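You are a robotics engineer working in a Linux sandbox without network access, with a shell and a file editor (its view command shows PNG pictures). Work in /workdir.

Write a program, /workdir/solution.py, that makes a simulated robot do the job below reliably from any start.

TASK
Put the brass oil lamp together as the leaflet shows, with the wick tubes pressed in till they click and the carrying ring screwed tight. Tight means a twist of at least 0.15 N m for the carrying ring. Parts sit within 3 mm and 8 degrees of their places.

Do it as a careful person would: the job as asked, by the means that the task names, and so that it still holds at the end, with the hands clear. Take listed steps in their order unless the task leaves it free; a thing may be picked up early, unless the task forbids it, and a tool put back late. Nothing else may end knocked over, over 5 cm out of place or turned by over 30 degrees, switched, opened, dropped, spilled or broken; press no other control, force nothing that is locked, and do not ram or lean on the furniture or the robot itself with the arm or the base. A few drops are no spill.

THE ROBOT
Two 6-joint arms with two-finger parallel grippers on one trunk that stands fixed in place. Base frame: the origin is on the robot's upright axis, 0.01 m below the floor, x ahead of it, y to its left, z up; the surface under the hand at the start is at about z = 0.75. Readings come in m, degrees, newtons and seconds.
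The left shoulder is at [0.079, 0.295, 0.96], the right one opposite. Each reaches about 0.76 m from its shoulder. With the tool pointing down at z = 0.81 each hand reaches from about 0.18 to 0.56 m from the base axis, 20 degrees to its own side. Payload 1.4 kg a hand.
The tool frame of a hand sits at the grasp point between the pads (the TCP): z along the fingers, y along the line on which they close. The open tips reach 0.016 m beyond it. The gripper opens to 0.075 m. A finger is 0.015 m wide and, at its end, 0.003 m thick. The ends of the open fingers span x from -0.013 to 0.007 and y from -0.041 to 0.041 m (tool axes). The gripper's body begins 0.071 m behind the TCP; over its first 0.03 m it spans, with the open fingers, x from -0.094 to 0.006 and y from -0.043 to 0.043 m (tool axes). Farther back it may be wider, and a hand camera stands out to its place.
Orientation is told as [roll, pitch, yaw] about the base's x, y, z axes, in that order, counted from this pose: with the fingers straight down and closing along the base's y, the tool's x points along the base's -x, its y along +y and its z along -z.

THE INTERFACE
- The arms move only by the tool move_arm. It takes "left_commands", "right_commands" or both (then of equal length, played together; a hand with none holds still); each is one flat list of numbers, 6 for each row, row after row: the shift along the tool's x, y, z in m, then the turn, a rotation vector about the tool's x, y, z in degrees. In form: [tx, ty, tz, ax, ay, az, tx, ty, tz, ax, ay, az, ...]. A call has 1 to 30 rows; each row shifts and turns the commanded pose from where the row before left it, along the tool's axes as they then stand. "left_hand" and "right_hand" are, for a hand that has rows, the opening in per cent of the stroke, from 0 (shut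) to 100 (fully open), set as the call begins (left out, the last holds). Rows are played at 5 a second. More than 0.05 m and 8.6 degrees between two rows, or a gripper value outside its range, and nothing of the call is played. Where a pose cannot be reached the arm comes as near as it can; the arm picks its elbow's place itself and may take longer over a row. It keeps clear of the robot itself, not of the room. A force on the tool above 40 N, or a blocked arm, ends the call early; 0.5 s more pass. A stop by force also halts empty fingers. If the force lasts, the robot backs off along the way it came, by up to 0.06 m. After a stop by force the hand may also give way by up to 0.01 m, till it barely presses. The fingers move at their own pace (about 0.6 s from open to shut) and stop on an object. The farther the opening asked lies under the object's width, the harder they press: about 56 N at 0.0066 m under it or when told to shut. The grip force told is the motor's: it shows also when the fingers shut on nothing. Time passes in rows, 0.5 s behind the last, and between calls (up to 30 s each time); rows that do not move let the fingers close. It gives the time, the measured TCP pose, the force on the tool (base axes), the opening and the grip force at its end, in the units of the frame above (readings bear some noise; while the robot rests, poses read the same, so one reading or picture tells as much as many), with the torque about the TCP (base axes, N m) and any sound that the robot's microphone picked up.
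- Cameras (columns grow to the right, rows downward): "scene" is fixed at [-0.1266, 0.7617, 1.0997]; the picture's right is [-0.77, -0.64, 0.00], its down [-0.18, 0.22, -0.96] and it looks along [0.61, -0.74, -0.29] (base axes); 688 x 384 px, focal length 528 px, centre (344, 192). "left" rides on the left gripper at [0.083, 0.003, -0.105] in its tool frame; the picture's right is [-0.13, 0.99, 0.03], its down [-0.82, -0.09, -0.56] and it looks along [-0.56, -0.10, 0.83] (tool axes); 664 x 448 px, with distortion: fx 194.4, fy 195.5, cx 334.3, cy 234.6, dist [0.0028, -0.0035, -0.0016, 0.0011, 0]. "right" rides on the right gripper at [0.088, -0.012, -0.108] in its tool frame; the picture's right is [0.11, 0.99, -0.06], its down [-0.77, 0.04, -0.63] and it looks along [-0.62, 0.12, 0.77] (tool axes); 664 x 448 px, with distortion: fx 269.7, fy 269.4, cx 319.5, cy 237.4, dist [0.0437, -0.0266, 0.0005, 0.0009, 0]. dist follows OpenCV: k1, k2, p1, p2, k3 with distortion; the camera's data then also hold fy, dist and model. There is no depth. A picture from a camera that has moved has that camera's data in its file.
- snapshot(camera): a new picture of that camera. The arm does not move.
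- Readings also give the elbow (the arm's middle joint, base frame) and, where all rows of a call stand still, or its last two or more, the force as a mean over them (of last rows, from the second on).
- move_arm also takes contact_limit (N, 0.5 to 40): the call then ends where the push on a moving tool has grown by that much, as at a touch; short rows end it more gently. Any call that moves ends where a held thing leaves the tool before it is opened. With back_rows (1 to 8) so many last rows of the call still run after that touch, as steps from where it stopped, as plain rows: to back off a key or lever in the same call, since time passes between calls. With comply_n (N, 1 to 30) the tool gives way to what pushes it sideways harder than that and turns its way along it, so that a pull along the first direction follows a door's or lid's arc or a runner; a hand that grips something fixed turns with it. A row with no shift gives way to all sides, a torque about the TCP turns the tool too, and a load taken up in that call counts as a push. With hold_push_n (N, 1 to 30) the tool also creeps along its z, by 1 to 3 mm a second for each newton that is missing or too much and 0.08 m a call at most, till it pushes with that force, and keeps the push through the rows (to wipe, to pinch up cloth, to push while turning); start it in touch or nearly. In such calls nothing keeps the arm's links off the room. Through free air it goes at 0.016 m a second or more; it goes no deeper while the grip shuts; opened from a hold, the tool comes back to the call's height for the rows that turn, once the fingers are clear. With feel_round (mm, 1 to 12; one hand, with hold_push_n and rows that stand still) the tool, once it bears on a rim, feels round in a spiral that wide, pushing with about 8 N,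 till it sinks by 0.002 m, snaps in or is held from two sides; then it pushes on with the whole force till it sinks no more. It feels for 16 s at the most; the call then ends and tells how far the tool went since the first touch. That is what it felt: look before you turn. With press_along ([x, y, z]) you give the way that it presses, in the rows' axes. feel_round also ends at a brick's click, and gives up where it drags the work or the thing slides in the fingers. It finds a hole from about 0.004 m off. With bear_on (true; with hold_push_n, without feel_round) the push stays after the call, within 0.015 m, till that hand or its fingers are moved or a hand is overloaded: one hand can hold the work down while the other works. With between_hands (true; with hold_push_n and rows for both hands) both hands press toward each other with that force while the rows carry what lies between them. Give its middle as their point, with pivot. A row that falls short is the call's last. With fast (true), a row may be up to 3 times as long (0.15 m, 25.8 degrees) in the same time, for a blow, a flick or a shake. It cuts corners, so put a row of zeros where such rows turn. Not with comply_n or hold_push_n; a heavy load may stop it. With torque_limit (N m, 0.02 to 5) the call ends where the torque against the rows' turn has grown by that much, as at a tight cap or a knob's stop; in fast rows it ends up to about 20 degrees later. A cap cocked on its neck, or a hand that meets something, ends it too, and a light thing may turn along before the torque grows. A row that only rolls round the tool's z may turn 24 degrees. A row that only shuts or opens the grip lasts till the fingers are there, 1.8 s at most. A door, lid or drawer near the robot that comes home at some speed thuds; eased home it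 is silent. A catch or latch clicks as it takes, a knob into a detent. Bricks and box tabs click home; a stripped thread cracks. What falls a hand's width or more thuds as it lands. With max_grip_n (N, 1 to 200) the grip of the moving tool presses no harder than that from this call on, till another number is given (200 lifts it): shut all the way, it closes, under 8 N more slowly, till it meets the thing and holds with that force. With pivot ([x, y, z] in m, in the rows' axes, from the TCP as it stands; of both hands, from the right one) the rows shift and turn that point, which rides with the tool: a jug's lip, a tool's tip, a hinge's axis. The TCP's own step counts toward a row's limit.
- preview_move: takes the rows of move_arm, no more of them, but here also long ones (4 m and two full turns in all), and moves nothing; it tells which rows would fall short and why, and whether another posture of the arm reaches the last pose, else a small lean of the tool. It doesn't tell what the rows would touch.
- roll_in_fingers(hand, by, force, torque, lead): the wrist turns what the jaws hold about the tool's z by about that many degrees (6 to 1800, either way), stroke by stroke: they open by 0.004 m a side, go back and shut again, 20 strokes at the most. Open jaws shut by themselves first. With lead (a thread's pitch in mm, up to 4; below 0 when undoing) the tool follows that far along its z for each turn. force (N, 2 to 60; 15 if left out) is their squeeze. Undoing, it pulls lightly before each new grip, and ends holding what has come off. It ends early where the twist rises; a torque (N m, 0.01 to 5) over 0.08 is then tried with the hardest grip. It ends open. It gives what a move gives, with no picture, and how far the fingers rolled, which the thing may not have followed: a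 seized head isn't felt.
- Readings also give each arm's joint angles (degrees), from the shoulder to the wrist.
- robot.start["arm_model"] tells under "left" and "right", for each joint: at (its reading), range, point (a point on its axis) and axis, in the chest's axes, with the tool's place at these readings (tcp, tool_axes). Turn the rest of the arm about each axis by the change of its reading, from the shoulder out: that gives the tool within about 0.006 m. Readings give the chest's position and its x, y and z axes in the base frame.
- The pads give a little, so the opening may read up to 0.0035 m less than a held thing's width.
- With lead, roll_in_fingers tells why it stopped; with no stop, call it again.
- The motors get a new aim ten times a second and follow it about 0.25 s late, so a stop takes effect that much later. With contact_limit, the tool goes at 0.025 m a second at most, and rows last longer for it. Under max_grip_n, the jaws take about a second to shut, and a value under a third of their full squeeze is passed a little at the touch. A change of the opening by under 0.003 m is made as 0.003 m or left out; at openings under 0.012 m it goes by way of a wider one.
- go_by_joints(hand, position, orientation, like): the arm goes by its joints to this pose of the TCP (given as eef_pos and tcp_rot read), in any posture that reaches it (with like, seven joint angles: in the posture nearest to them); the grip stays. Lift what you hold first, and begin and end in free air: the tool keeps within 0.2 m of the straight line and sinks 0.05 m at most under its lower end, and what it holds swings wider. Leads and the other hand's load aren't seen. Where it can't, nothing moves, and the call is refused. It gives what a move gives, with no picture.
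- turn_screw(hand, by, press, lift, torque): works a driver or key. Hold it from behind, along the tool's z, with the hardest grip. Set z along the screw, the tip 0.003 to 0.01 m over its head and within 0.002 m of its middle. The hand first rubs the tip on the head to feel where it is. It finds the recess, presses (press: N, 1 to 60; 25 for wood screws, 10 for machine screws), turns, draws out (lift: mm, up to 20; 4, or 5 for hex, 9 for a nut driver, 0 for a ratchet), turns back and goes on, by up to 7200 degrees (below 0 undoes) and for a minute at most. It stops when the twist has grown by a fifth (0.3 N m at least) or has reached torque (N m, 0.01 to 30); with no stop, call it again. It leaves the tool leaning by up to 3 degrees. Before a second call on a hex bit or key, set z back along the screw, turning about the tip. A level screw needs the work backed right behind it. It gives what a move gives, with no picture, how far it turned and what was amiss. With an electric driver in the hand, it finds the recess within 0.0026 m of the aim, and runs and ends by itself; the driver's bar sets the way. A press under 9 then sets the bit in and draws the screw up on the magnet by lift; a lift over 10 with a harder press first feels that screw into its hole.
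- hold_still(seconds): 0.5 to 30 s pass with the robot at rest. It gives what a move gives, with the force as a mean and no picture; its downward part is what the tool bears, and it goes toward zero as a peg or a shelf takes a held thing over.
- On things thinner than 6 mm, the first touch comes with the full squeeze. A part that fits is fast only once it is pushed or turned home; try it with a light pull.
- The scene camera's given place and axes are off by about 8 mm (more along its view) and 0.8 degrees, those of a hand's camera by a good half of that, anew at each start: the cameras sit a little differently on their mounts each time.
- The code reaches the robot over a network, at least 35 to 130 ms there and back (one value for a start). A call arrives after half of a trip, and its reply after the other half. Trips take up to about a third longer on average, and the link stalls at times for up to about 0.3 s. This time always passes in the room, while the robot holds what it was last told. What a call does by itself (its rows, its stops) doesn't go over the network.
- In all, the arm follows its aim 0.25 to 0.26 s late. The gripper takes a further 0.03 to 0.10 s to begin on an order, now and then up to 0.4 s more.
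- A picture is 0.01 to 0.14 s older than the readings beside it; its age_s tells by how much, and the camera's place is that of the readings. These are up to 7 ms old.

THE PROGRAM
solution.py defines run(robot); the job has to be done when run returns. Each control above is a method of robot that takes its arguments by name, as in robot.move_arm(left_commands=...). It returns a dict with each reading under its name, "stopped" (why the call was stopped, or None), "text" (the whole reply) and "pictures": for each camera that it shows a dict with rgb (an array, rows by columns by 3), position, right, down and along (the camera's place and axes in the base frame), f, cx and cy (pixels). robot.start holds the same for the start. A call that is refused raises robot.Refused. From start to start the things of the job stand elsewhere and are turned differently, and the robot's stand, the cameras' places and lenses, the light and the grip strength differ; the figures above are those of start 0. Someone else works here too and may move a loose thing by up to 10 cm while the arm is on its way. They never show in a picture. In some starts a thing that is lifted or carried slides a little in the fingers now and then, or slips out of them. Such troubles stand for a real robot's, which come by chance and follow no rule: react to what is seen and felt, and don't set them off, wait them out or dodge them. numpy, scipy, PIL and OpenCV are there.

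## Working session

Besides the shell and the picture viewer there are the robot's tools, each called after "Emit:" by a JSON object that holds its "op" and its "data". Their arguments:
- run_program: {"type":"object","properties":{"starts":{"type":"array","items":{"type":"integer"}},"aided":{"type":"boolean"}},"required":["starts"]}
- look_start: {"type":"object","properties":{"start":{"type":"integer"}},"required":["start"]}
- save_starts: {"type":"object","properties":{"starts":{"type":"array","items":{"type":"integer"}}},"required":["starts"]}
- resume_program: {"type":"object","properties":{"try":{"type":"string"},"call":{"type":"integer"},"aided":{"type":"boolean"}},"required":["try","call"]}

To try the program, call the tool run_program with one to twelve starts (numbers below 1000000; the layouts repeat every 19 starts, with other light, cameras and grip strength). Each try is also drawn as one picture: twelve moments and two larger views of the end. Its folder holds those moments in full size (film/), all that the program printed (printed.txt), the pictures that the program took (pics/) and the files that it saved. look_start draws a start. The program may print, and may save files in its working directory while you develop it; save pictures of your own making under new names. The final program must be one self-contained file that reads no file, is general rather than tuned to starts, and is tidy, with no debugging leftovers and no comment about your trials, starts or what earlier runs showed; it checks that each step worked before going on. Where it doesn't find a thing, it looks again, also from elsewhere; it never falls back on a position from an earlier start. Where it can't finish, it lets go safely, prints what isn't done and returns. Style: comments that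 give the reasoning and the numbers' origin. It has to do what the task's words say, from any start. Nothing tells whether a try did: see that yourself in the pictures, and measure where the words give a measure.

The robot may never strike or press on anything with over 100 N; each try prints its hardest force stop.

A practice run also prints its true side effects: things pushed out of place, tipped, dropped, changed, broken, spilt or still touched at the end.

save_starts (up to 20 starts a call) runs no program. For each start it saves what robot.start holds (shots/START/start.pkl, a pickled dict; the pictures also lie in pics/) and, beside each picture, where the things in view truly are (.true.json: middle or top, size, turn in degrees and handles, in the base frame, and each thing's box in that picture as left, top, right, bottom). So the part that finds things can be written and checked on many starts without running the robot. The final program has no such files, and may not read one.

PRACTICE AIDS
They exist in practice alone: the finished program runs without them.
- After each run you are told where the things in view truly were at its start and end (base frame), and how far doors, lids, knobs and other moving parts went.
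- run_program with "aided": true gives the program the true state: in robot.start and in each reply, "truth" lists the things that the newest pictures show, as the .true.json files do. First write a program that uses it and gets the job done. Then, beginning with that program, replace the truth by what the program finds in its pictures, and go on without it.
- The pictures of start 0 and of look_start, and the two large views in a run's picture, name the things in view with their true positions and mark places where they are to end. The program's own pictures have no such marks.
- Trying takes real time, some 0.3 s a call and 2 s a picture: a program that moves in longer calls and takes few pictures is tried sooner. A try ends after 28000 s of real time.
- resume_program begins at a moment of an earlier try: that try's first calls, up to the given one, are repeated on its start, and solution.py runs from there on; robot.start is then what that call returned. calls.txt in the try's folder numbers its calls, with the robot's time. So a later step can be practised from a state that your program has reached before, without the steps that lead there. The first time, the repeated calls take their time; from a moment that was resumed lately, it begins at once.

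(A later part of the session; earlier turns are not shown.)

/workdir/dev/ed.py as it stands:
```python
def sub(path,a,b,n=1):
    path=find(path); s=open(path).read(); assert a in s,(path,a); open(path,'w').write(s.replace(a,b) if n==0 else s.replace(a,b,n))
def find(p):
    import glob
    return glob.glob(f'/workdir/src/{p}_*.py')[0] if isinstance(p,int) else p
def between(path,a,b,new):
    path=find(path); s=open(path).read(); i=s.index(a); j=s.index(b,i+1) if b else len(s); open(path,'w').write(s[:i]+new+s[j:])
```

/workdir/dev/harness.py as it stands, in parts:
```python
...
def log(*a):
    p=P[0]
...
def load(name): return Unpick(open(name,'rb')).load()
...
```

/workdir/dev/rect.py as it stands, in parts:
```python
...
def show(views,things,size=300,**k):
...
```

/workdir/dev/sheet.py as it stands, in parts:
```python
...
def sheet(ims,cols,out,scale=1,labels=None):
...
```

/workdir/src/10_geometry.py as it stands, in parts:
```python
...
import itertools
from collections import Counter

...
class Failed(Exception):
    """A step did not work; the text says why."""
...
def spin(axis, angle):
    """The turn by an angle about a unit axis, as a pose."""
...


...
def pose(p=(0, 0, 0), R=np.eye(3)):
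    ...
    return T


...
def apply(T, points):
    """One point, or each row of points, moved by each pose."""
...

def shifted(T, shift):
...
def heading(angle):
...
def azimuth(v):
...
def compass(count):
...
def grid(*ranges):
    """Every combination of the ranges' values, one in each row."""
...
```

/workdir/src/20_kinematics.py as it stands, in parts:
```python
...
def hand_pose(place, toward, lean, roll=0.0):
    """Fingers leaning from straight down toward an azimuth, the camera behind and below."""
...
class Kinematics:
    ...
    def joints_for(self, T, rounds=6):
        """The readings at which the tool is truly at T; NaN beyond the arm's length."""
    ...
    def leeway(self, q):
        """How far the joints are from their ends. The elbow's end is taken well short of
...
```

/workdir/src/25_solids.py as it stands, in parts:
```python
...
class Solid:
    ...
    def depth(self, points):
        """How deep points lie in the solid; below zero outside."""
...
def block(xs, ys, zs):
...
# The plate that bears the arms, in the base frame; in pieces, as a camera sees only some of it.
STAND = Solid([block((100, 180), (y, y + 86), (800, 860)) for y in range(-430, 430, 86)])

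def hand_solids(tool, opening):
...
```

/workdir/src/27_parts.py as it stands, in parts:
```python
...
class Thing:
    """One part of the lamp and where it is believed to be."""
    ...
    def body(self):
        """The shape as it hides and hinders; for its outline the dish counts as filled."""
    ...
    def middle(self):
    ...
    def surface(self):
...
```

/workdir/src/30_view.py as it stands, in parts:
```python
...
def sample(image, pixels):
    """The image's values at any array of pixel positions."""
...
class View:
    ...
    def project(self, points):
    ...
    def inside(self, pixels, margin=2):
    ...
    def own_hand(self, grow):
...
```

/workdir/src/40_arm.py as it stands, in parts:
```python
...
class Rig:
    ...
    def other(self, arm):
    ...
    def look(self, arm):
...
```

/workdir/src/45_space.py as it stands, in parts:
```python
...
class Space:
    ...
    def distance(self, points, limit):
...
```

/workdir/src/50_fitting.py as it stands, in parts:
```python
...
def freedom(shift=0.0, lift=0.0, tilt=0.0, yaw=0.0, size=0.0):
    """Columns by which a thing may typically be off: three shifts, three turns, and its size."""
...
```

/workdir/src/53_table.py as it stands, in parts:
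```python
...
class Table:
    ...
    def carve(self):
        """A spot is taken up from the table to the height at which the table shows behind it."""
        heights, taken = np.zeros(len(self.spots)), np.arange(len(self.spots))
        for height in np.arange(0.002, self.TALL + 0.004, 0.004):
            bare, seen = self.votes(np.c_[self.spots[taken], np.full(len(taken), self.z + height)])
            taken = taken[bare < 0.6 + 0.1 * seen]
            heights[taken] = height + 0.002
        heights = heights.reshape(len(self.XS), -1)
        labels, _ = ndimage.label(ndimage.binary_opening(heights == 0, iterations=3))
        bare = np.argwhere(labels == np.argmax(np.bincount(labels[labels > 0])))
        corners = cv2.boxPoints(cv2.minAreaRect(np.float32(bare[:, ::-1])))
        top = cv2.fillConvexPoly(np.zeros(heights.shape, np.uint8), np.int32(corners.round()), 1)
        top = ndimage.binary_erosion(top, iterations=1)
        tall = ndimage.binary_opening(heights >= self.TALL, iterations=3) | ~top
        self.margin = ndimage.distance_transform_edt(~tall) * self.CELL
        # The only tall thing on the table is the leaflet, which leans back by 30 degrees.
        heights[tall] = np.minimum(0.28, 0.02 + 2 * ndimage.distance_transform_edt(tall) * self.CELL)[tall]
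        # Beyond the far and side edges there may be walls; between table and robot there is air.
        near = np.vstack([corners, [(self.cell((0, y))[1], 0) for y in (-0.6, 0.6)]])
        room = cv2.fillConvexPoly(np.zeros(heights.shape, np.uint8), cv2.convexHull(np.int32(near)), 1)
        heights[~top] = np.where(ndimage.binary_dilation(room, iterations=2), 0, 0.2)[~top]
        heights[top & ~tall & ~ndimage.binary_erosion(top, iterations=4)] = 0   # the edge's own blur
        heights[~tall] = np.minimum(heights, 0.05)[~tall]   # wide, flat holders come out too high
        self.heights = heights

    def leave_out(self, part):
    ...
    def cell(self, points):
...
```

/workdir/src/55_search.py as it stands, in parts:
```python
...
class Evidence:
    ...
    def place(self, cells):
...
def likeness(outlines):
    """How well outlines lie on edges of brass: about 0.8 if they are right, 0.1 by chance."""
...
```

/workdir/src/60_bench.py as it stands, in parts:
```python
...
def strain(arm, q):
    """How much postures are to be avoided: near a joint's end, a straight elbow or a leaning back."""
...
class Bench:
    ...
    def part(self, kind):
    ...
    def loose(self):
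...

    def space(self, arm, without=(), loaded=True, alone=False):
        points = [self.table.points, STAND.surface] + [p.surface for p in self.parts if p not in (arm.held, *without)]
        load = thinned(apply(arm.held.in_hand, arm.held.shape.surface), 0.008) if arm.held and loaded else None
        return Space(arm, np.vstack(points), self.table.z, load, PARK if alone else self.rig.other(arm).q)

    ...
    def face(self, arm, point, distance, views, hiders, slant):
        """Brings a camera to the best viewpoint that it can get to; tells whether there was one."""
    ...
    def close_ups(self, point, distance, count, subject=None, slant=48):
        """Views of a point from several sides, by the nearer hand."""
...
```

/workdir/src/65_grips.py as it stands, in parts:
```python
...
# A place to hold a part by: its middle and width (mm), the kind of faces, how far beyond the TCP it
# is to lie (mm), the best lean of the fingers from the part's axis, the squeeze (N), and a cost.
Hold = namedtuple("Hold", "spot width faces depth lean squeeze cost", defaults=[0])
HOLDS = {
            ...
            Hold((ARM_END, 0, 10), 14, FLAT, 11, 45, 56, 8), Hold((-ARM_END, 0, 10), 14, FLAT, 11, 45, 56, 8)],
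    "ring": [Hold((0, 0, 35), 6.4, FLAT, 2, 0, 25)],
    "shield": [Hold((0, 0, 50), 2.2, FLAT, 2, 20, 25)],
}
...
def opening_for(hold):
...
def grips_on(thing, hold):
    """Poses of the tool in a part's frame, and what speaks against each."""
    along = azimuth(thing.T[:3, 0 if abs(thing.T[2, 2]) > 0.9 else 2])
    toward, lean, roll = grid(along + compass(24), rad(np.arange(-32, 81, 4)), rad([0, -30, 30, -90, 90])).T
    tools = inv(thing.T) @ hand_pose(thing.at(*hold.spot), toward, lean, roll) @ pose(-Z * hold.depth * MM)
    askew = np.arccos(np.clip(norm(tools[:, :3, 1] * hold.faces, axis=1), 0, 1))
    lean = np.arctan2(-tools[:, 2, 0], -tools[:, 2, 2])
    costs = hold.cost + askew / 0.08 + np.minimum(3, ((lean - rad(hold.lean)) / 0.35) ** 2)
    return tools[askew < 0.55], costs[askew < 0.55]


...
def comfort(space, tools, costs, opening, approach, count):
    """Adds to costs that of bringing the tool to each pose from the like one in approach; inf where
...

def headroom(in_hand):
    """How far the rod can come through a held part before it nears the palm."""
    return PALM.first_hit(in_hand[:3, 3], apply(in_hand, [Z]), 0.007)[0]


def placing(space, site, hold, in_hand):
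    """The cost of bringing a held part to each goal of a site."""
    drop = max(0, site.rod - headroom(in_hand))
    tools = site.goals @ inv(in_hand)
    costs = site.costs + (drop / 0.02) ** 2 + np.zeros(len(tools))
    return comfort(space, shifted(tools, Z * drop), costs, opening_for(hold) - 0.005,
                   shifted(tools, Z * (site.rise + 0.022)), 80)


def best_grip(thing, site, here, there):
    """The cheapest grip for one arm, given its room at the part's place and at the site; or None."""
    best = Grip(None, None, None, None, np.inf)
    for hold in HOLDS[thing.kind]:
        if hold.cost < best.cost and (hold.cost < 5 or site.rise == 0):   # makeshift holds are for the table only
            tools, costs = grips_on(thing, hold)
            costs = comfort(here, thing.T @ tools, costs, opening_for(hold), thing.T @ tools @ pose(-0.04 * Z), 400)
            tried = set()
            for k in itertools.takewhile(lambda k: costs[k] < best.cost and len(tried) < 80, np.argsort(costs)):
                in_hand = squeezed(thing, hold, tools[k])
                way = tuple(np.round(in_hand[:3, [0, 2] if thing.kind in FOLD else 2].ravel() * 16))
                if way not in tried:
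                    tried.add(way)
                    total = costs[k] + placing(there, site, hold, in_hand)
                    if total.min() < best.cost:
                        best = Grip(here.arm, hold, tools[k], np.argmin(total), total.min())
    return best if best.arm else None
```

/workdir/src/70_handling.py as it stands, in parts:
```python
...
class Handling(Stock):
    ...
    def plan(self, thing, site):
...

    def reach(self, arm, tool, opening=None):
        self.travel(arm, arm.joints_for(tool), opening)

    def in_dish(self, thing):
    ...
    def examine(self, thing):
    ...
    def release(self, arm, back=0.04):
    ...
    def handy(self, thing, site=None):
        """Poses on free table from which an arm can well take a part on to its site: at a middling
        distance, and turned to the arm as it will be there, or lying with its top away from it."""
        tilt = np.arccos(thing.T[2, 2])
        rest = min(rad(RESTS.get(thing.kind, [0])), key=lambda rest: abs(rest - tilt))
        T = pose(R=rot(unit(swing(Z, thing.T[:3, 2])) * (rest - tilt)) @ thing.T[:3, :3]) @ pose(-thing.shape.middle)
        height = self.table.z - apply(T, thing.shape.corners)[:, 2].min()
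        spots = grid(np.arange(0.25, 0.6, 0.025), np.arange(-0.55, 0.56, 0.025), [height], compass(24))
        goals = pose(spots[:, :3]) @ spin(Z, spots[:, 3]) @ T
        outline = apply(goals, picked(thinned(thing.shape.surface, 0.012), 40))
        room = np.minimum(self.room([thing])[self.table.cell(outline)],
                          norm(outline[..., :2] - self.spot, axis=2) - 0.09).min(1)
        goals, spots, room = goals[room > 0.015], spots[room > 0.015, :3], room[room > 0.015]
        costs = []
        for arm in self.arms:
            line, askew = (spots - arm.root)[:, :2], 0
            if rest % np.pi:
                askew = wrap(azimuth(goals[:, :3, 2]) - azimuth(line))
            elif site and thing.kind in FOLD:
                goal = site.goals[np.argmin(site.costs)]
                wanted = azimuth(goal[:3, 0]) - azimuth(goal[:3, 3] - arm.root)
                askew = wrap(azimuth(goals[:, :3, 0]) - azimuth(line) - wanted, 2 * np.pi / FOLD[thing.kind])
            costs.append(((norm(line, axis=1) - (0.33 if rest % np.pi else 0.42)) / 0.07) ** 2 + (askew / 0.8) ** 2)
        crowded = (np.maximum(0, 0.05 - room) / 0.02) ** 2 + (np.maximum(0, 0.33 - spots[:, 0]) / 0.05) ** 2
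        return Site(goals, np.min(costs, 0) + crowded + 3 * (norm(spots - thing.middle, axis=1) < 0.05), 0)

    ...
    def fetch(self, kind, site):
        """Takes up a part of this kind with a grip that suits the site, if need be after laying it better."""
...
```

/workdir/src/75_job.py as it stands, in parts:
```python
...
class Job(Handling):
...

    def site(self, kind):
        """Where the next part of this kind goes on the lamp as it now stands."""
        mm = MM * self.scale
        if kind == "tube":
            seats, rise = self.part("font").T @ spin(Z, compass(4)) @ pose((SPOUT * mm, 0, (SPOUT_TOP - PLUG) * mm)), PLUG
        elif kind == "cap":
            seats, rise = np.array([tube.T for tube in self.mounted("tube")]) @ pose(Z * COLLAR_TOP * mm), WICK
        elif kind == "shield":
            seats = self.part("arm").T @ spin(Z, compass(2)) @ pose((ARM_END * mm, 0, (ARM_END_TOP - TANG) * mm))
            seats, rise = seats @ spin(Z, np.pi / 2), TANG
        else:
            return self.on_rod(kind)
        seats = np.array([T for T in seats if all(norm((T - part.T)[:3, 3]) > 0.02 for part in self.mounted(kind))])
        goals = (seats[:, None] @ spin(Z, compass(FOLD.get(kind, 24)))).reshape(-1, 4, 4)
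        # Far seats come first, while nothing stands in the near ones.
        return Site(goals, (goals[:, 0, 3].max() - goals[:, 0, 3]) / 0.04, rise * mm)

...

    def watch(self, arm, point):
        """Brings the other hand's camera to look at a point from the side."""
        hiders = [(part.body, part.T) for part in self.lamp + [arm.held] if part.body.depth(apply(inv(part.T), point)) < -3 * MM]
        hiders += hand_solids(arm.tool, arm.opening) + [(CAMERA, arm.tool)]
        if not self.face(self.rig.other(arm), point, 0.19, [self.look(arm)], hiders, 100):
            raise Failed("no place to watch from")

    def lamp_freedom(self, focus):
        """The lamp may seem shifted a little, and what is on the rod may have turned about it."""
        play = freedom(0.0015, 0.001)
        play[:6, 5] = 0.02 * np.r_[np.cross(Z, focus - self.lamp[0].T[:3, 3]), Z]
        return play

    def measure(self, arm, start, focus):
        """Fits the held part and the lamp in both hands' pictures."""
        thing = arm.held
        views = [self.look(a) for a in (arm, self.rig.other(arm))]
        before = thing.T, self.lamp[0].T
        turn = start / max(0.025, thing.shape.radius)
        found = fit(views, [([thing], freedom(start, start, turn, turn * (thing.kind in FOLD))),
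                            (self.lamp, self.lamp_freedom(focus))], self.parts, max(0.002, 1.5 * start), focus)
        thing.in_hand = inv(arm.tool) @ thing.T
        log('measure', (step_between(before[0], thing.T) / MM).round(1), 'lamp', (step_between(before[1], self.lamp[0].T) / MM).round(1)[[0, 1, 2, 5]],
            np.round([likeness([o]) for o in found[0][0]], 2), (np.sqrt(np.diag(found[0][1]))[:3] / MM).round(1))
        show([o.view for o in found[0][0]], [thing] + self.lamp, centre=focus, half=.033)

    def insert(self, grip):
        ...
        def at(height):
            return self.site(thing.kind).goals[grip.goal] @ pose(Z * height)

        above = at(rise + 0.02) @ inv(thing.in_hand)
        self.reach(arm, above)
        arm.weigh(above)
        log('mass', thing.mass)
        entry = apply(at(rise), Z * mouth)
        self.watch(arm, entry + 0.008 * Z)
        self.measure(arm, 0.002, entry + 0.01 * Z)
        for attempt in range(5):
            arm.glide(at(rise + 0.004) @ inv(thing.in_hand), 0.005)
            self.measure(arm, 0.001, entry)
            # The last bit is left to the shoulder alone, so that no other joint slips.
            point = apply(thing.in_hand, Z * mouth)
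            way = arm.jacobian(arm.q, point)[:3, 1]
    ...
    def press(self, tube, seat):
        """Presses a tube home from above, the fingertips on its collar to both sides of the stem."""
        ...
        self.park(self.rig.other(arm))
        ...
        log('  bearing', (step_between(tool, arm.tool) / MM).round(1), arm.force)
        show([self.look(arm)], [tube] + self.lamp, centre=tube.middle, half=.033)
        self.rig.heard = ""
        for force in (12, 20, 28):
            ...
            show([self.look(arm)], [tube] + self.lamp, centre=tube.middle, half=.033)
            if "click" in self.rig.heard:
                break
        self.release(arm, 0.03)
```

```bash
cd /workdir/dev && sed -i 's/from collections import Counter/from collections import Counter, namedtuple/' ../src/10_geometry.py && cat > t_plan.py <<'EOF'
from rect import *
sol.log=print
j=load('/workdir/runs/022_start14/ck_font.pkl')[1]; j.__class__=Job; L,R=j.arms
j.doubted=[]; j.scale=j.part('foot').scale; j.main=R; j.spot=j.part('foot').T[:2,3]; j.table.__dict__.pop('points')
for p in j.loose():
    if p.kind in('tube','lid','arm'):
        t=time.time(); s=j.site(p.kind); j.plan(p,s); t1=time.time(); j.plan(p,j.handy(p,s)); print(round(t1-t,1),round(time.time()-t1,1))
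EOF
python t_plan.py
```

```text
plan arm [ 0.709 -0.061  0.759] ('right', 2.37, (0, 0, 35), 56, array([ 0.408, -0.016,  0.863]))
plan arm [ 0.709 -0.061  0.759] ('right', 2.32, (0, 0, 35), 51, array([0.425, 0.125, 0.737]))
0.4 1.0
plan lid [ 0.317 -0.078  0.749] ('right', 0.31, (0, 0, 17), 28, array([ 0.408, -0.016,  0.887]))
plan lid [ 0.317 -0.078  0.749] ('right', 0.31, (0, 0, 17), 28, array([ 0.45 , -0.45 ,  0.737]))
1.1 1.2
plan tube [0.287 0.103 0.745] ('right', 0.87, (0, 0, 15.5), 83, array([ 0.47 , -0.013,  0.872]))
plan tube [0.287 0.103 0.745] ('right', 0.74, (0, 0, 15.5), 86, array([ 0.36 , -0.205,  0.745]))
0.8 2.4
plan tube [0.526 0.305 0.744] ('left', 0.67, (0, 0, 15.5), 82, array([ 0.47 , -0.013,  0.872]))
plan tube [0.526 0.305 0.744] ('left', 0.64, (0, 0, 15.5), 82, array([0.335, 0.157, 0.745]))
0.4 0.6
plan tube [0.357 0.086 0.745] ('right', 0.65, (0, 0, 15.5), 74, array([ 0.47 , -0.013,  0.872]))
plan tube [0.357 0.086 0.745] ('right', 0.63, (0, 0, 15.5), 78, array([ 0.359, -0.227,  0.745]))
0.7 1.4
plan tube [0.507 0.351 0.746] ('left', 1.55, (0, 0, 15.5), 66, array([ 0.47 , -0.013,  0.872]))
plan tube [0.507 0.351 0.746] ('left', 1.85, (0, 0, 15.5), 66, array([0.335, 0.156, 0.745]))
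0.4 0.5
```

```bash
cd /workdir/dev && python - <<'EOF'
from ed import *
sub(70,'''        return Site(goals, np.min(costs, 0) + crowded + 3 * (norm(spots - thing.middle, axis=1) < 0.05), 0)''','''        way = norm(spots - thing.middle, axis=1)
        return Site(goals, np.min(costs, 0) + crowded + way / 0.25 + 2 * (way < 0.04), 0)''')
EOF
```

```text
(no output)
```

Emit:
{"op": "resume_program", "data": {"try": "022_start14", "call": 291}}

```text
start 14: the program ran to its end; ended at 857 s after 236 calls; force stops 0; side effects: none; picture: runs/027_start14/film.png
truly, at the start (base frame, m): lamp foot middle [0.466, 0.017, 0.84], turned -89.0 degrees; brass baluster middle [0.597, 0.005, 0.76], turned -157.0 degrees; drip dish middle [0.487, 0.241, 0.748], turned -67.0 degrees; ribbed ball middle [0.437, 0.335, 0.749], turned -149.0 degrees; four-spout oil font middle [0.427, -0.194, 0.756], turned 113.0 degrees; font lid middle [0.317, -0.083, 0.749], turned -123.0 degrees; snuffer cap middle [0.33, 0.478, 0.751], turned -128.0 degrees; snuffer cap middle [0.496, 0.152, 0.751], turned -135.0 degrees; snuffer cap middle [0.522, 0.303, 0.745], turned -9.0 degrees; snuffer cap middle [0.431, 0.165, 0.751], turned 158.0 degrees; shade arm middle [0.709, -0.063, 0.759], turned -145.0 degrees; brass shield middle [0.497, -0.319, 0.78], turned -173.0 degrees; brass shield middle [0.556, -0.313, 0.78], turned -77.0 degrees; wick tube middle [0.502, 0.346, 0.746], turned 131.0 degrees; wick tube middle [0.205, 0.234, 0.746], turned 176.0 degrees; wick tube middle [0.354, 0.08, 0.746], turned 175.0 degrees
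truly, at the end (base frame, m): lamp foot middle [0.407, -0.022, 0.84], turned -88.0 degrees; brass baluster middle [0.407, -0.022, 0.788], turned -170.0 degrees; drip dish middle [0.407, -0.022, 0.82], turned -64.0 degrees; ribbed ball middle [0.407, -0.022, 0.841], turned -155.0 degrees; four-spout oil font middle [0.407, -0.022, 0.87], turned 138.0 degrees; font lid middle [0.317, -0.083, 0.749], turned -123.0 degrees; snuffer cap middle [0.33, 0.478, 0.751], turned -128.0 degrees; snuffer cap middle [0.496, 0.152, 0.751], turned -135.0 degrees; snuffer cap middle [0.522, 0.303, 0.745], turned -9.0 degrees; snuffer cap middle [0.431, 0.165, 0.751], turned 158.0 degrees; shade arm middle [0.709, -0.063, 0.759], turned -145.0 degrees; wick tube middle [0.502, 0.346, 0.746], turned 131.0 degrees; wick tube middle [0.205, 0.234, 0.746], turned 176.0 degrees; wick tube middle [0.467, -0.019, 0.89], turned -150.0 degrees; wick tube middle [0.285, 0.096, 0.746], turned 110.0 degrees; wick holder block middle [0.306, 0.311, 0.749], turned -98.0 degrees
```

```bash
cd /workdir && ./lg 400 200
```

```text
== /workdir/runs/027_start14
291 458s hunt ['cap', 'cap', 'cap', 'cap', 'tube', 'tube', 'tube', 'tube'] [0.36 0.2 ]
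317 501s found tube [0.507 0.351 0.746] 0.6 z 1.0
326 517s found tube [0.208 0.242 0.746] 0.58 z 0.4
335 532s found tube [0.287 0.102 0.745] 0.59 z 0.1
344 547s found cap [0.434 0.17  0.751] 0.51 z -0.2
353 562s found cap [0.498 0.156 0.751] 0.54 z -0.2
362 575s found tube [0.357 0.086 0.745] 0.6 z -0.4
371 589s found cap [0.525 0.307 0.745] 0.45 z 0.6
380 606s hunt ['cap'] [0.3  0.24]
395 628s hunt ['cap'] [0.55 0.24]
419 668s hunt ['cap'] [0.3 0. ]
434 692s hunt ['cap'] [0.55 0.  ]
449 718s hunt ['cap'] [0.3  0.48]
473 753s found cap [0.335 0.484 0.751] 0.57 z 0.2
473 753s checkpoint hunt
473 753s plan tube [0.507 0.351 0.746] ('left', 2.23, (0, 0, 15.5), 58, array([ 0.47 , -0.013,  0.872]))
473 753s plan tube [0.208 0.242 0.746] None
473 753s plan tube [0.287 0.102 0.745] ('right', 0.87, (0, 0, 15.5), 80, array([ 0.47 , -0.013,  0.872]))
473 753s plan tube [0.357 0.086 0.745] ('right', 0.64, (0, 0, 15.5), 74, array([ 0.47 , -0.013,  0.872]))
479 770s refit tube [ 0.4 -0.5  0.1] [0.39 0.39]
479 770s plan tube [0.357 0.085 0.745] ('right', 0.64, (0, 0, 15.5), 74, array([ 0.47 , -0.013,  0.872]))
485 789s refit tube [-0.1  0.  -0.1] [0.39 0.33 0.36]
489 795s   arrived [0.  0.7 1. ]
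490 796s   closed 0.0151 [-0.2  1.   1.1  3.5 -8.8  0.8]
491 798s checkpoint took
494 808s mass 0.0256091334556172
499 813s measure [ -1.3  -0.2   0.2 -12.4   9.    0.1] lamp [-0.2 -0.7  0.8 -7.9] [0.3  0.19] [0.8 0.8 0.5]
502 816s measure [ 0.3 -0.6  0.6  8.4  9.2 -0. ] lamp [-0.2 -0.5 -0.5  6. ] [0.  0.2] [0.8 0.7 0.8]
503 817s trimmed True [  0.1   0.4   4.3   2.9   3.1 -11.3]
504 819s entered [ -1.1  -0.4  -5.8  -7.2  21.2 -11.6] [-1.1 -0.6  1.4]
506 819s measure [  0.2  -1.1   0.1 -13.9 -14.8   0.1] lamp [ -0.1  -0.   -0.2 -25.8] [0.17 0.27] [0.5 0.5 0.5]
507 821s lowered 0.0 [ 0.3  0.7  1.9  0.5 -1.5  0.7] [0.5 0.1 2.4] 0.0151
509 824s checkpoint in
509 824s press right 0.9567548106877477 14.999999999999998 [35. 47. 53. 63. 92.  9.]
516 839s   arrived [0.3 0.9 0.2]
517 840s   opening 0.0067
518 842s   bearing [ 1.8 -0.3  1.7  9.7 -4.8 -0.1] [0.7 0.5 2.4]
520 846s   pushed 12 [ 0.7 -1.4  0.2  7.6  2.  -0.5] [0.4 0.8 3.6] 0.0078
522 850s     move_arm {'heard': 'snap'}
522 850s   pushed 20 [ 0.7 -1.  -0.8  7.5  1.4 -0.2] [-1.9 -1.2  0.1] 0.0078
524 854s   pushed 28 [ 0.7 -0.9 -0.8  7.5  0.9  0. ] [-0.1 -0.4  3.4] 0.0078
527 857s checkpoint pressed
```

```bash
cd /workdir && ./sh . 485 999
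```

```text
/workdir/runs/027_start14 13
```

View /workdir/tmp/s.png

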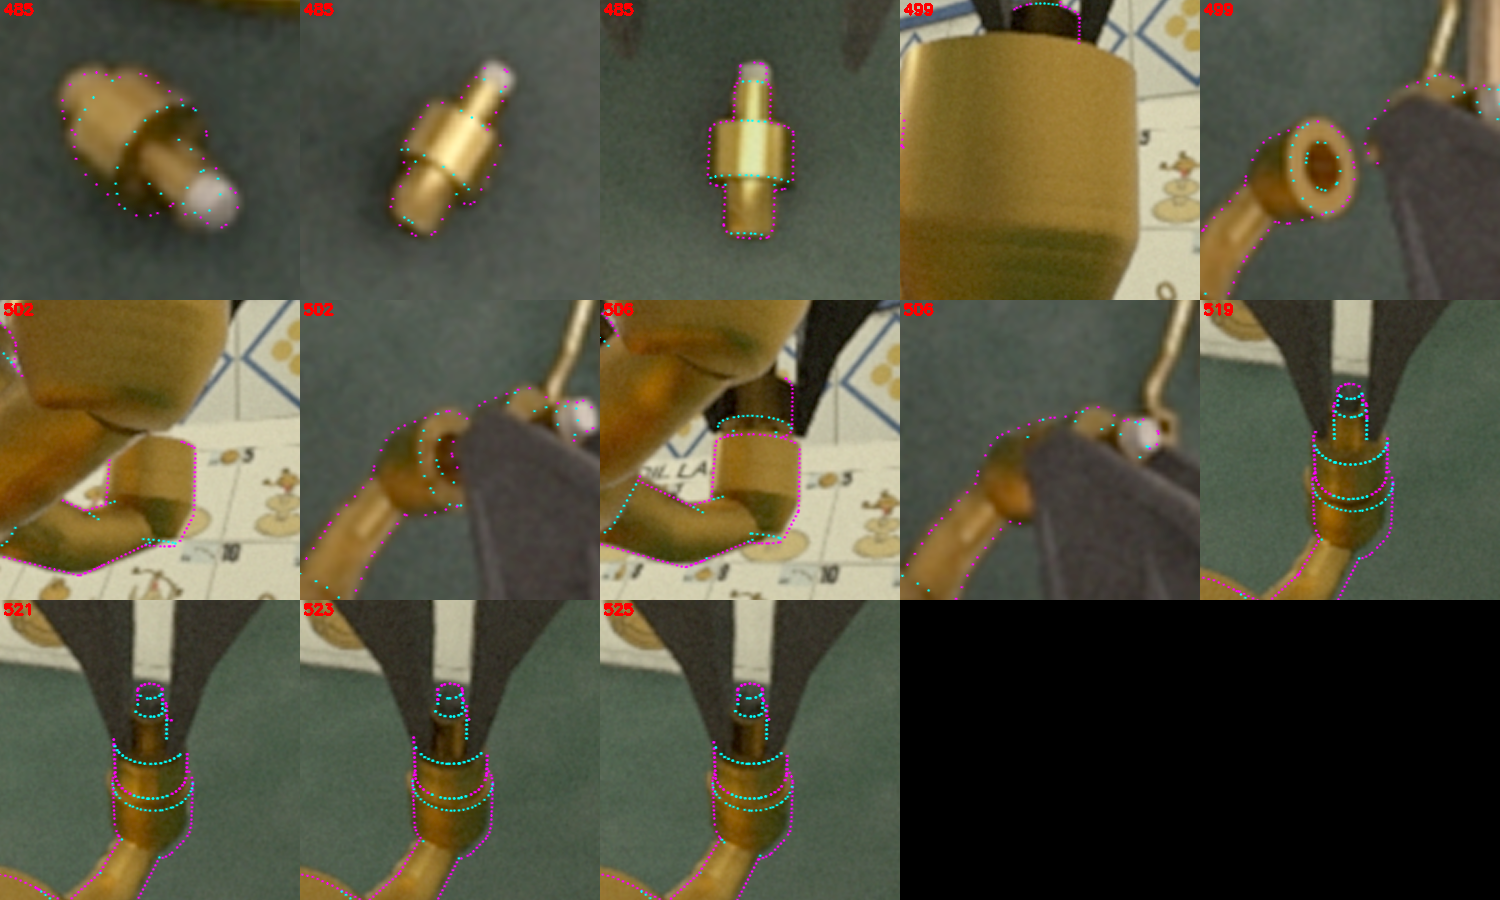

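```bash
cd /workdir/dev
python - <<'EOF'
from ed import *
# line of sight of the own camera
sub(65,'''    return comfort(space, shifted(tools, Z * drop), costs, opening_for(hold) - 0.005,
                   shifted(tools, Z * (site.rise + 0.022)), 80)
''','''    if site.rise:   # the hand's own camera should see the part go in
        eyes, mouths = apply(tools, space.arm.mount[:3, 3]), apply(site.goals, Z * site.mouth)
        sight = mouths + Z * site.rise + np.linspace(0.15, 0.9, 15)[:, None, None] * (eyes - mouths)
        costs += 2.5 * (space.distance(sight, 0.01).min(0) < 0.006)
    return comfort(space, shifted(tools, Z * drop), costs, opening_for(hold) - 0.005,
                   shifted(tools, Z * (site.rise + 0.022)), 80)
''')
sub(65,'''            tools, costs = grips_on(thing, hold)
''','''            tools, costs = grips_on(thing, hold)
            if thing.kind == "ring" and site.rise:   # it is to be turned about the tool's axis
                costs[tools[:, 2, 2] > -np.cos(rad(2))] = np.inf
''')
between(75,'    def watch','    def lamp_freedom','''    def watch(self, arm, point):
        """Brings the other hand's camera to where it will see a point once this hand has come down to it."""
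        hiders = [(part.body, part.T) for part in self.lamp if part.body.depth(apply(inv(part.T), point)) < -3 * MM]
        for drop in (0, 0.016):
            tool = shifted(arm.tool, -drop * Z)
            hiders += hand_solids(tool, arm.opening) + [(CAMERA, tool)]
        hiders.append((arm.held.body, shifted(arm.held.T, -0.008 * Z)))
        if not self.face(self.rig.other(arm), point, 0.19, [self.look(arm)], hiders, 100):
            raise Failed("no place to watch from")

''')
sub(75,'self.watch(arm, entry + 0.008 * Z)','self.watch(arm, entry)')
sub(75,'''        found = fit(views, [([thing], freedom(start, start, turn, turn * (thing.kind in FOLD))),
                            (self.lamp, self.lamp_freedom(focus))], self.parts, max(0.002, 1.5 * start), focus)
''','''        # It can slide and turn between the pads, and a round hub can roll.
        play = np.zeros((7, 7))
        play[:6, :6] = np.kron(np.eye(2), arm.tool[:3, :3]) * (start, 0.5 * MM, start, 0.015, turn, 0.015)
        play[3:6, 6] = thing.T[:3, 2] * turn * (thing.kind in ("font", "arm"))
        found = fit(views, [([thing], play), (self.lamp, self.lamp_freedom(focus))], self.parts, max(0.002, 1.5 * start), focus)
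''')
sub(75,'''            if "click" in self.rig.heard:
                break
''','''            if self.rig.heard:
                break
''')
sub(75,'''            show([self.look(arm)], [tube] + self.lamp, centre=tube.middle, half=.033)
''','')
sub(75,'''        show([self.look(arm)], [tube] + self.lamp, centre=tube.middle, half=.033)
''','')
sub(75,'    def site(self, kind):','''    def choose_spot(self):
        """The lamp is built where one hand can stand upright over it to turn the ring, and the other
        still reaches it well."""
        foot = self.part("foot")
        self.main = main = self.arms[int(self.part("ring").middle[1] < 0)]
        spots = grid(np.arange(0.34, 0.5, 0.01), np.arange(-0.3, 0.301, 0.01), [self.table.z])
        room = self.room(self.parts)[self.table.cell(spots)]
        spots, room = spots[room > 0.075], room[room > 0.075]
        tools = hand_pose(spots + Z * 0.25 * self.scale, azimuth(spots - main.root) + rad([[-90], [0], [90]]), 0)
        q = main.joints_for(tools, 3)
        costs = np.where(main.leeway(q) > 0.04, 0.5 * strain(main, q), 99 * norm(spots - main.root, axis=1)).max(0)
        costs += ((norm((spots - self.rig.other(main).root)[:, :2], axis=1) - 0.46) / 0.08) ** 2
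        costs += (np.maximum(0, 0.13 - room) / 0.04) ** 2 + (np.maximum(0, 0.39 - spots[:, 0]) / 0.04) ** 2
        costs += 0.7 * sum(self.gap(part, spots) < 0.085 for part in self.parts if part is not foot)
        self.spot = spots[np.argmin(costs)]
        log('spot', self.spot, costs.min(), [norm((self.spot - a.root)[:2]).round(3) for a in self.arms])

    @staticmethod
    def gap(part, places):
        return cKDTree(part.surface[:, :2]).query(places[..., :2])[0]

    def make_room(self):
        """Moves the parts that lie in the dish, on the lamp's spot, or where the lamp will bar the way to them."""
        font = pose(self.spot + 0.113 * Z) @ spin(Z, azimuth(self.spot - self.main.root) + np.pi / 4)
        lamp = [Thing("foot", pose(self.spot), self.scale), Thing("font", font, self.scale)]
        for thing in self.loose():
            if thing.kind != "foot" and (self.in_dish(thing) or self.gap(thing, self.spot) < 0.085
                                         or not self.within_reach(thing, lamp)):
                self.move(thing, self.handy(thing), self.examine(thing))

    def set_foot(self):
        foot = self.part("foot")
        self.move(foot, Site(pose(self.spot) @ spin(Z, compass(24)), 0, 0), self.examine(foot))
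        views = self.close_ups(foot.middle, 0.27, 4, foot, 70)
        outlines = fit(views, [([foot], freedom(0.004, 0.002, 0.005, 0, 0.01))], self.parts, 0.006)[0][0]
        log('foot', foot.T[:3, 3], foot.T[:3, 2], foot.scale, self.scale, likeness(outlines))
        self.lamp.append(foot)

    def site(self, kind):''')
sub(70,'norm(outline[..., :2] - self.spot, axis=2)','norm((outline - self.spot)[..., :2], axis=2)')
sub(70,'''    def reach(self''','''    def within_reach(self, thing, extra):
        """Whether a hand could well take a part if these other things stood on the table too."""
        hold = HOLDS[thing.kind][0]
        for arm in self.arms:
            space = self.space(arm, alone=True, extra=extra)
            space.floor = min(thing.lowest, self.table.z + 0.003)
            if picking(space, thing, hold, *grips_on(thing, hold)).min(initial=np.inf) < 7:
                return True
        return False

    def reach(self''')
sub(65,'''            costs = comfort(here, thing.T @ tools, costs, opening_for(hold), thing.T @ tools @ pose(-0.04 * Z), 400)
''','''            costs = picking(here, thing, hold, tools, costs)
''')
sub(65,'def headroom','''def picking(space, thing, hold, tools, costs):
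    return comfort(space, thing.T @ tools, costs, opening_for(hold), thing.T @ tools @ pose(-0.04 * Z), 400)


def headroom''')
sub(60,'def space(self, arm, without=(), loaded=True, alone=False):','def space(self, arm, without=(), alone=False, extra=()):')
sub(60,'for p in self.parts if p not in (arm.held, *without)]','for p in (*self.parts, *extra) if p not in (arm.held, *without)]')
sub(60,' if arm.held and loaded else None',' if arm.held else None')
open(find(75),'a').write('''
    def mount(self, kind):
        grip = self.fetch(kind, self.site(kind))
        thing = grip.arm.held
        seat = self.insert(grip)
        self.release(grip.arm)
        if kind == "tube":
            self.press(thing, seat)
        thing.T = seat
        self.lamp.append(thing)
''')
EOF
cat > t_plan.py <<'EOF'
from rect import *
sol.log=print
for r in sys.argv[1:]:
    j=load(f'/workdir/runs/{r}/ck_stock.pkl')[1]; j.__class__=Job; L,R=j.arms; print(r)
    j.choose_spot(); j.examine=lambda t:None
    def move(t,s,v):
        g=j.plan(t,s)
        if g: t.T=s.goals[g.goal]
    j.move=move; t=time.time(); j.make_room(); move(j.part('foot'),Site(pose(j.spot) @ spin(Z, compass(24)), 0, 0),0); print(time.time()-t)
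EOF
python t_plan.py 024_start14 025_start3 025_start10 025_start16 025_start18
```

```text
024_start14
spot [ 0.36   -0.07    0.7371] 1.9196605117977104 [np.float64(0.476), np.float64(0.378)]
plan lid [ 0.318 -0.079  0.748] ('right', 1.8, (0, 0, 17), 28, array([ 0.45 , -0.425,  0.737]))
plan tube [0.208 0.241 0.744] None
plan tube [0.597 0.321 0.764] None
plan foot [0.468 0.021 0.84 ] ('right', 0.04, (0, 0, 85), 67, array([ 0.36 , -0.07 ,  0.737]))
13.79263710975647
025_start3
spot [ 0.38   -0.12    0.7427] 1.7959048845749226 [np.float64(0.528), np.float64(0.367)]
plan tube [ 0.318 -0.088  0.751] ('right', 1.43, (0, 0, 15.5), 78, array([0.313, 0.086, 0.751]))
plan foot [ 0.537 -0.062  0.846] ('left', 0.06, (0, 0, 85), 65, array([ 0.38 , -0.12 ,  0.743]))
9.33281922340393
025_start10
spot [ 0.38   -0.1     0.7288] 1.429024253359582 [np.float64(0.512), np.float64(0.377)]
plan cap [ 0.311 -0.136  0.741] ('right', 1.59, (0, 0, 9), 24, array([ 0.475, -0.325,  0.729]))
plan tube [0.526 0.099 0.736] ('left', 10.81, (0, 0, 16), -168, array([0.361, 0.157, 0.737]))
plan foot [ 0.432 -0.212  0.831] ('right', 0.07, (0, 0, 85), 65, array([ 0.38 , -0.1  ,  0.729]))
10.64791226387024
025_start16
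spot [ 0.35   -0.12    0.7481] 2.350384497951226 [np.float64(0.51), np.float64(0.341)]
plan baluster [ 0.317 -0.087  0.77 ] ('left', 0.69, (0, 0, 43), 60, array([0.325, 0.05 , 0.748]))
plan foot [ 0.495 -0.05   0.85 ] ('left', 0.1, (0, 0, 85), 65, array([ 0.35 , -0.12 ,  0.748]))
10.863786697387695
025_start18
spot [ 0.36   -0.16    0.7489] 3.7044867790328535 [np.float64(0.549), np.float64(0.331)]
plan font [ 0.374 -0.176  0.767] ('right', 1.63, (0, 0, 22), 32, array([ 0.475, -0.475,  0.749]))
plan foot [0.462 0.008 0.851] ('left', 0.09, (0, 0, 85), 64, array([ 0.36 , -0.16 ,  0.749]))
18.87951421737671
```

```bash
cd /workdir/dev && python - <<'EOF'
from rect import *
sol.log=print
for r in ('025_start18','025_start16','024_start14'):
    j=load(f'/workdir/runs/{r}/ck_stock.pkl')[1]; j.__class__=Job; L,R=j.arms; print(r,deg(R.errors[0]).round(1),deg(L.errors[0]).round(1))
    for rr in (.30,.33,.36,.38,.40):
        p=np.r_[(R.root+rr*heading(.6))[:2],j.table.z+.25*j.scale]
        print(rr,deg(R.joints_for(hand_pose(p,.6+rad([0,90]),0))).round().tolist())
t=[p for p in j.parts if p.middle[0]<.22][0]; print(t.T)
V=j.rig.landmarks.views
W=[v for v in V if v.inside(v.project(np.array([.18,.24,.85])),30)]
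print([v.place.round(2) for v in W])
ims=[]
for v in W[:4]:
    im=v.rgb[...,::-1].copy()
    for z in (.80,.86):
        for p in v.project(np.c_[np.full(40,.18),np.linspace(-.43,.43,40),np.full(40,z)]):
            if v.inside(p): cv2.circle(im,tuple(np.int32(p)),1,(0,0,255) if z>.83 else (255,255,0),-1)
    ims.append(np.uint8(255*(im/255)**.6))
sheet(ims,2,'../tmp/s.png')
EOF
```

```text
025_start18 [-0.  -0.1  0.2 -2.1 -0.   2.5] [-0.   0.4 -0.2  1.1 -0.9 -0.7]
0.3 [[34.0, 18.0, 82.0, 83.0, 90.0, -3.0], [42.0, 8.0, 93.0, 80.0, 90.0, -85.0]]
0.33 [[34.0, 25.0, 72.0, 85.0, 90.0, -3.0], [42.0, 15.0, 85.0, 82.0, 90.0, -85.0]]
0.36 [[34.0, 33.0, 59.0, 90.0, 90.0, -3.0], [41.0, 22.0, 76.0, 84.0, 90.0, -86.0]]
0.38 [[34.0, 40.0, 48.0, 94.0, 90.0, -3.0], [41.0, 27.0, 68.0, 86.0, 90.0, -86.0]]
0.4 [[34.0, 49.0, 32.0, 101.0, 90.0, -3.0], [40.0, 32.0, 60.0, 89.0, 90.0, -87.0]]
025_start16 [ 0.   0.1  0.2  1.8  0.4 -0. ] [-0.1  0.2  0.3  0.5 -2.1 -0.2]
0.3 [[34.0, 14.0, 85.0, 79.0, 89.0, 0.0], [43.0, 5.0, 95.0, 77.0, 89.0, -81.0]]
0.33 [[34.0, 21.0, 75.0, 81.0, 89.0, 0.0], [42.0, 12.0, 88.0, 78.0, 89.0, -82.0]]
0.36 [[34.0, 29.0, 64.0, 84.0, 89.0, 0.0], [41.0, 19.0, 79.0, 80.0, 89.0, -83.0]]
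0.38 [[34.0, 35.0, 55.0, 88.0, 89.0, 0.0], [41.0, 24.0, 72.0, 82.0, 89.0, -83.0]]
0.4 [[34.0, 43.0, 42.0, 93.0, 89.0, 0.0], [41.0, 29.0, 64.0, 84.0, 89.0, -83.0]]
024_start14 [-0.1 -0.6 -0.1  2.5 -1.2 -4.6] [ 0.1  0.1  0.5 -5.6 -0.4 -4.1]
0.3 [[35.0, 13.0, 87.0, 77.0, 91.0, 4.0], [43.0, 4.0, 98.0, 75.0, 91.0, -77.0]]
0.33 [[35.0, 20.0, 78.0, 79.0, 91.0, 4.0], [43.0, 11.0, 91.0, 76.0, 91.0, -78.0]]
0.36 [[35.0, 28.0, 68.0, 82.0, 91.0, 4.0], [42.0, 18.0, 82.0, 78.0, 91.0, -79.0]]
0.38 [[35.0, 33.0, 59.0, 85.0, 91.0, 4.0], [41.0, 22.0, 76.0, 80.0, 91.0, -79.0]]
0.4 [[35.0, 40.0, 48.0, 89.0, 91.0, 4.0], [41.0, 27.0, 68.0, 82.0, 91.0, -79.0]]
[[-0.0563 -0.0016 -0.9984  0.224 ]
 [-0.9984  0.      0.0563  0.24  ]
 [-0.0001  1.     -0.0016  0.7442]
 [ 0.      0.      0.      1.    ]]
[array([0.42, 0.35, 1.16]), array([ 0.44, -0.5 ,  1.12]), array([ 0.43, -0.14,  1.14])]
```

View /workdir/tmp/s.png

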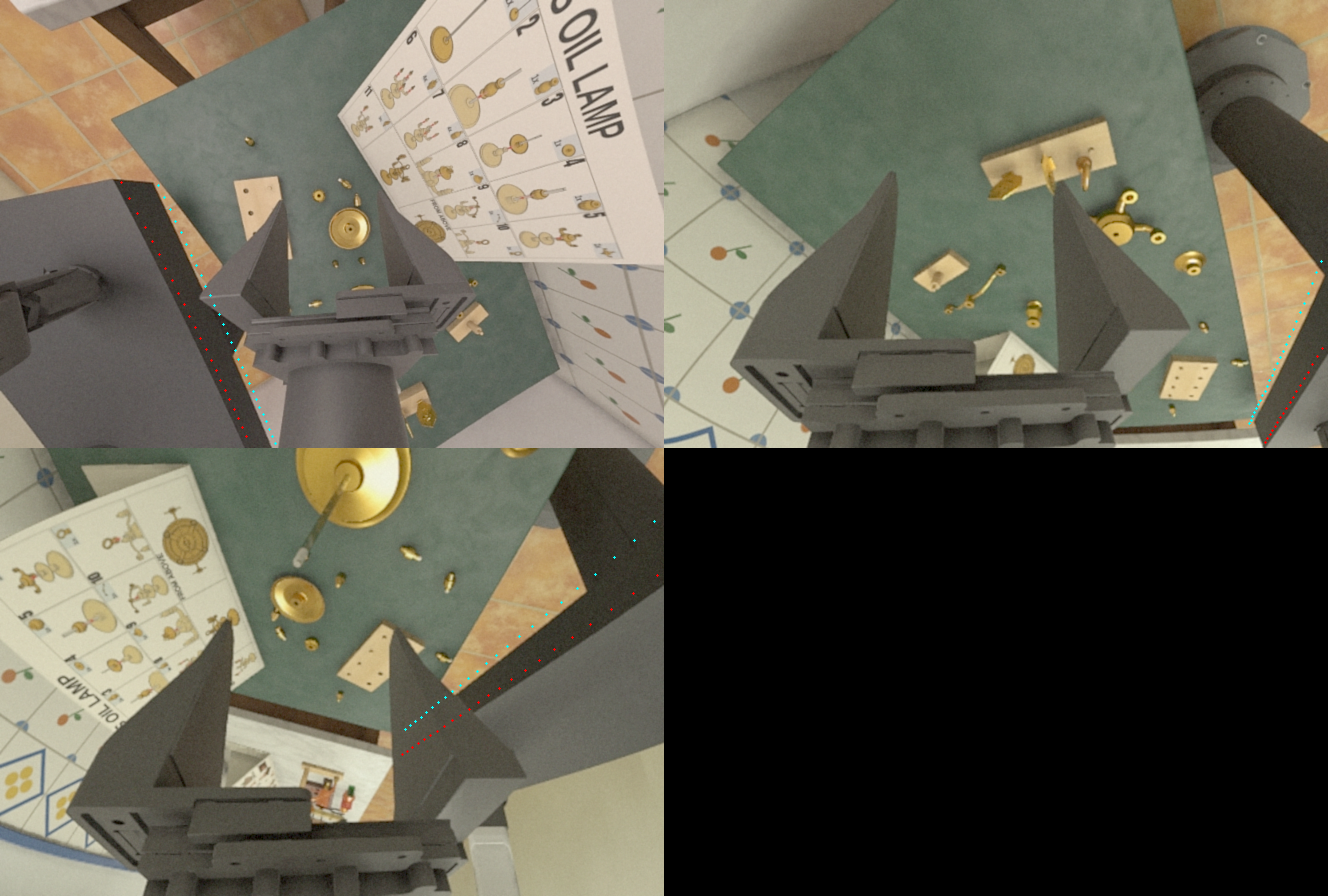

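```bash
cd /workdir/dev && python - <<'EOF'
from rect import *
for s in (14,18):
    j,D=load(f'/workdir/runs/023_start{s}/close.pkl'); V=[v for p,W in D for v in W]+j.rig.landmarks.views
    xs,zs=np.arange(.13,.21,.001),np.arange(.76,.9,.001); G=grid(xs,np.linspace(-.38,.38,30),zs); S=0
    for v in V:
        v.hiders=[]
        g=cv2.GaussianBlur(np.log(np.float32(v.rgb[...,1])+8),(0,0),1); m=np.minimum(np.hypot(cv2.Sobel(g,-1,1,0),cv2.Sobel(g,-1,0,1)),1)*~v.own_hand(8)
        px=v.project(G); S=S+(sample(m,px)*v.inside(px)).reshape(len(xs),30,-1).sum(1)
    S=S-ndimage.gaussian_filter(S,6)
    for k in range(3):
        a,b=np.unravel_index(S.argmax(),S.shape); print(s,xs[a].round(3),zs[b].round(3),S.max().round()); S[max(0,a-12):a+12,max(0,b-12):b+12]=0
EOF
```

```text
14 0.165 0.794 144.0
14 0.164 0.857 130.0
14 0.184 0.878 52.0
18 0.162 0.794 201.0
18 0.162 0.857 152.0
18 0.177 0.8 46.0
```

```bash
cd /workdir/dev && python - <<'EOF'
from ed import *
sub(25,'block((100, 180), (y, y + 86), (800, 860))','block((90, 166), (y, y + 86), (792, 860))')
sub(53,'''        heights[~tall] = np.minimum(heights, 0.05)[~tall]   # wide, flat holders come out too high
        self.heights = heights
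''','''        # The table never shows behind the middle of something wide: that is a board, 22 mm high with its pegs.
        wide = ndimage.distance_transform_edt((heights > 0) & ~tall) * self.CELL > 0.035
        wide = ndimage.binary_dilation(wide, iterations=9)
        self.heights = np.where(tall, heights, np.minimum(heights, np.where(wide, 0.022, 0.05)))
''')
sub(65,'''# is to lie (mm), the best lean of the fingers from the part's axis, the squeeze (N), and a cost.
Hold = namedtuple("Hold", "spot width faces depth lean squeeze cost", defaults=[0])''','''# is to lie (mm), the best lean of the fingers from the part's axis, the squeeze (N), a cost, and
# how far toward the fingers' slanted edge it is to lie (mm).
Hold = namedtuple("Hold", "spot width faces depth lean squeeze cost aside", defaults=[0, 0])''')
sub(65,'[Hold((0, 0, 35), 6.4, FLAT, 2, 0, 25)]','[Hold((0, 0, 35), 6.4, FLAT, 4, 20, 25, 0, 6)]')
sub(65,'[Hold((0, 0, 50), 2.2, FLAT, 2, 20, 25)]','[Hold((0, 0, 50), 2.2, FLAT, 2, 25, 25, 0, 4)]')
sub(65,'@ pose(-Z * hold.depth * MM)','@ pose(MM * (X * hold.aside - Z * hold.depth))')
sub(65,'''            if thing.kind == "ring" and site.rise:   # it is to be turned about the tool's axis
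                costs[tools[:, 2, 2] > -np.cos(rad(2))] = np.inf
''','''            if thing.kind == "ring" and site.rise:   # at this lean the wrist stands over it, and can turn it
                costs[np.abs(tools[:, 2, 0] + np.sin(rad(hold.lean))) > 0.1] = np.inf
''')
sub(75,'rad([[-90], [0], [90]]), 0)','rad([[-85], [0], [85]]), rad(20))')
sub(75,'where one hand can stand upright over it','where one hand can stand over it')
EOF
python t_plan.py 024_start14 025_start3 025_start10 025_start16 025_start18
```

```text
024_start14
spot [ 0.38   -0.05    0.7371] 0.924668898289651 [np.float64(0.474), np.float64(0.406)]
plan lid [ 0.318 -0.079  0.748] ('right', 1.8, (0, 0, 17), 28, array([ 0.45 , -0.425,  0.737]))
plan tube [0.208 0.241 0.744] ('left', 14.43, (0, 0, 16), -122, array([0.337, 0.159, 0.745]))
plan tube [0.597 0.321 0.764] None
plan foot [0.468 0.021 0.84 ] ('right', 0.04, (0, 0, 85), 67, array([ 0.38 , -0.05 ,  0.737]))
13.373712062835693
025_start3
spot [ 0.38   -0.12    0.7427] 1.5543704554947735 [np.float64(0.528), np.float64(0.367)]
plan tube [ 0.318 -0.088  0.751] ('right', 1.43, (0, 0, 15.5), 78, array([0.313, 0.086, 0.751]))
plan foot [ 0.537 -0.062  0.846] ('left', 0.06, (0, 0, 85), 65, array([ 0.38 , -0.12 ,  0.743]))
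9.602478265762329
025_start10
spot [ 0.4    -0.1     0.7288] 0.7776143169243017 [np.float64(0.525), np.float64(0.394)]
plan tube [0.526 0.099 0.736] ('left', 10.81, (0, 0, 16), -168, array([0.361, 0.157, 0.737]))
plan foot [ 0.432 -0.212  0.831] ('right', 0.07, (0, 0, 85), 65, array([ 0.4  , -0.1  ,  0.729]))
8.50507926940918
025_start16
spot [ 0.38   -0.06    0.7481] 1.7469811833878037 [np.float64(0.482), np.float64(0.4)]
plan baluster [ 0.317 -0.087  0.77 ] ('left', 1.26, (0, 0, 43), 60, array([0.4  , 0.1  , 0.748]))
plan cap [ 0.368 -0.025  0.76 ] ('right', 1.31, (0, 0, 9), 24, array([0.325, 0.075, 0.748]))
plan foot [ 0.495 -0.05   0.85 ] ('right', 0.1, (0, 0, 85), 65, array([ 0.38 , -0.06 ,  0.748]))
12.420521020889282
025_start18
spot [ 0.37   -0.09    0.7489] 1.6685798812415586 [np.float64(0.498), np.float64(0.374)]
plan font [ 0.374 -0.176  0.767] ('right', 1.63, (0, 0, 22), 32, array([ 0.475, -0.475,  0.749]))
plan foot [0.462 0.008 0.851] ('right', 0.06, (0, 0, 85), 64, array([ 0.37 , -0.09 ,  0.749]))
22.082531690597534
```

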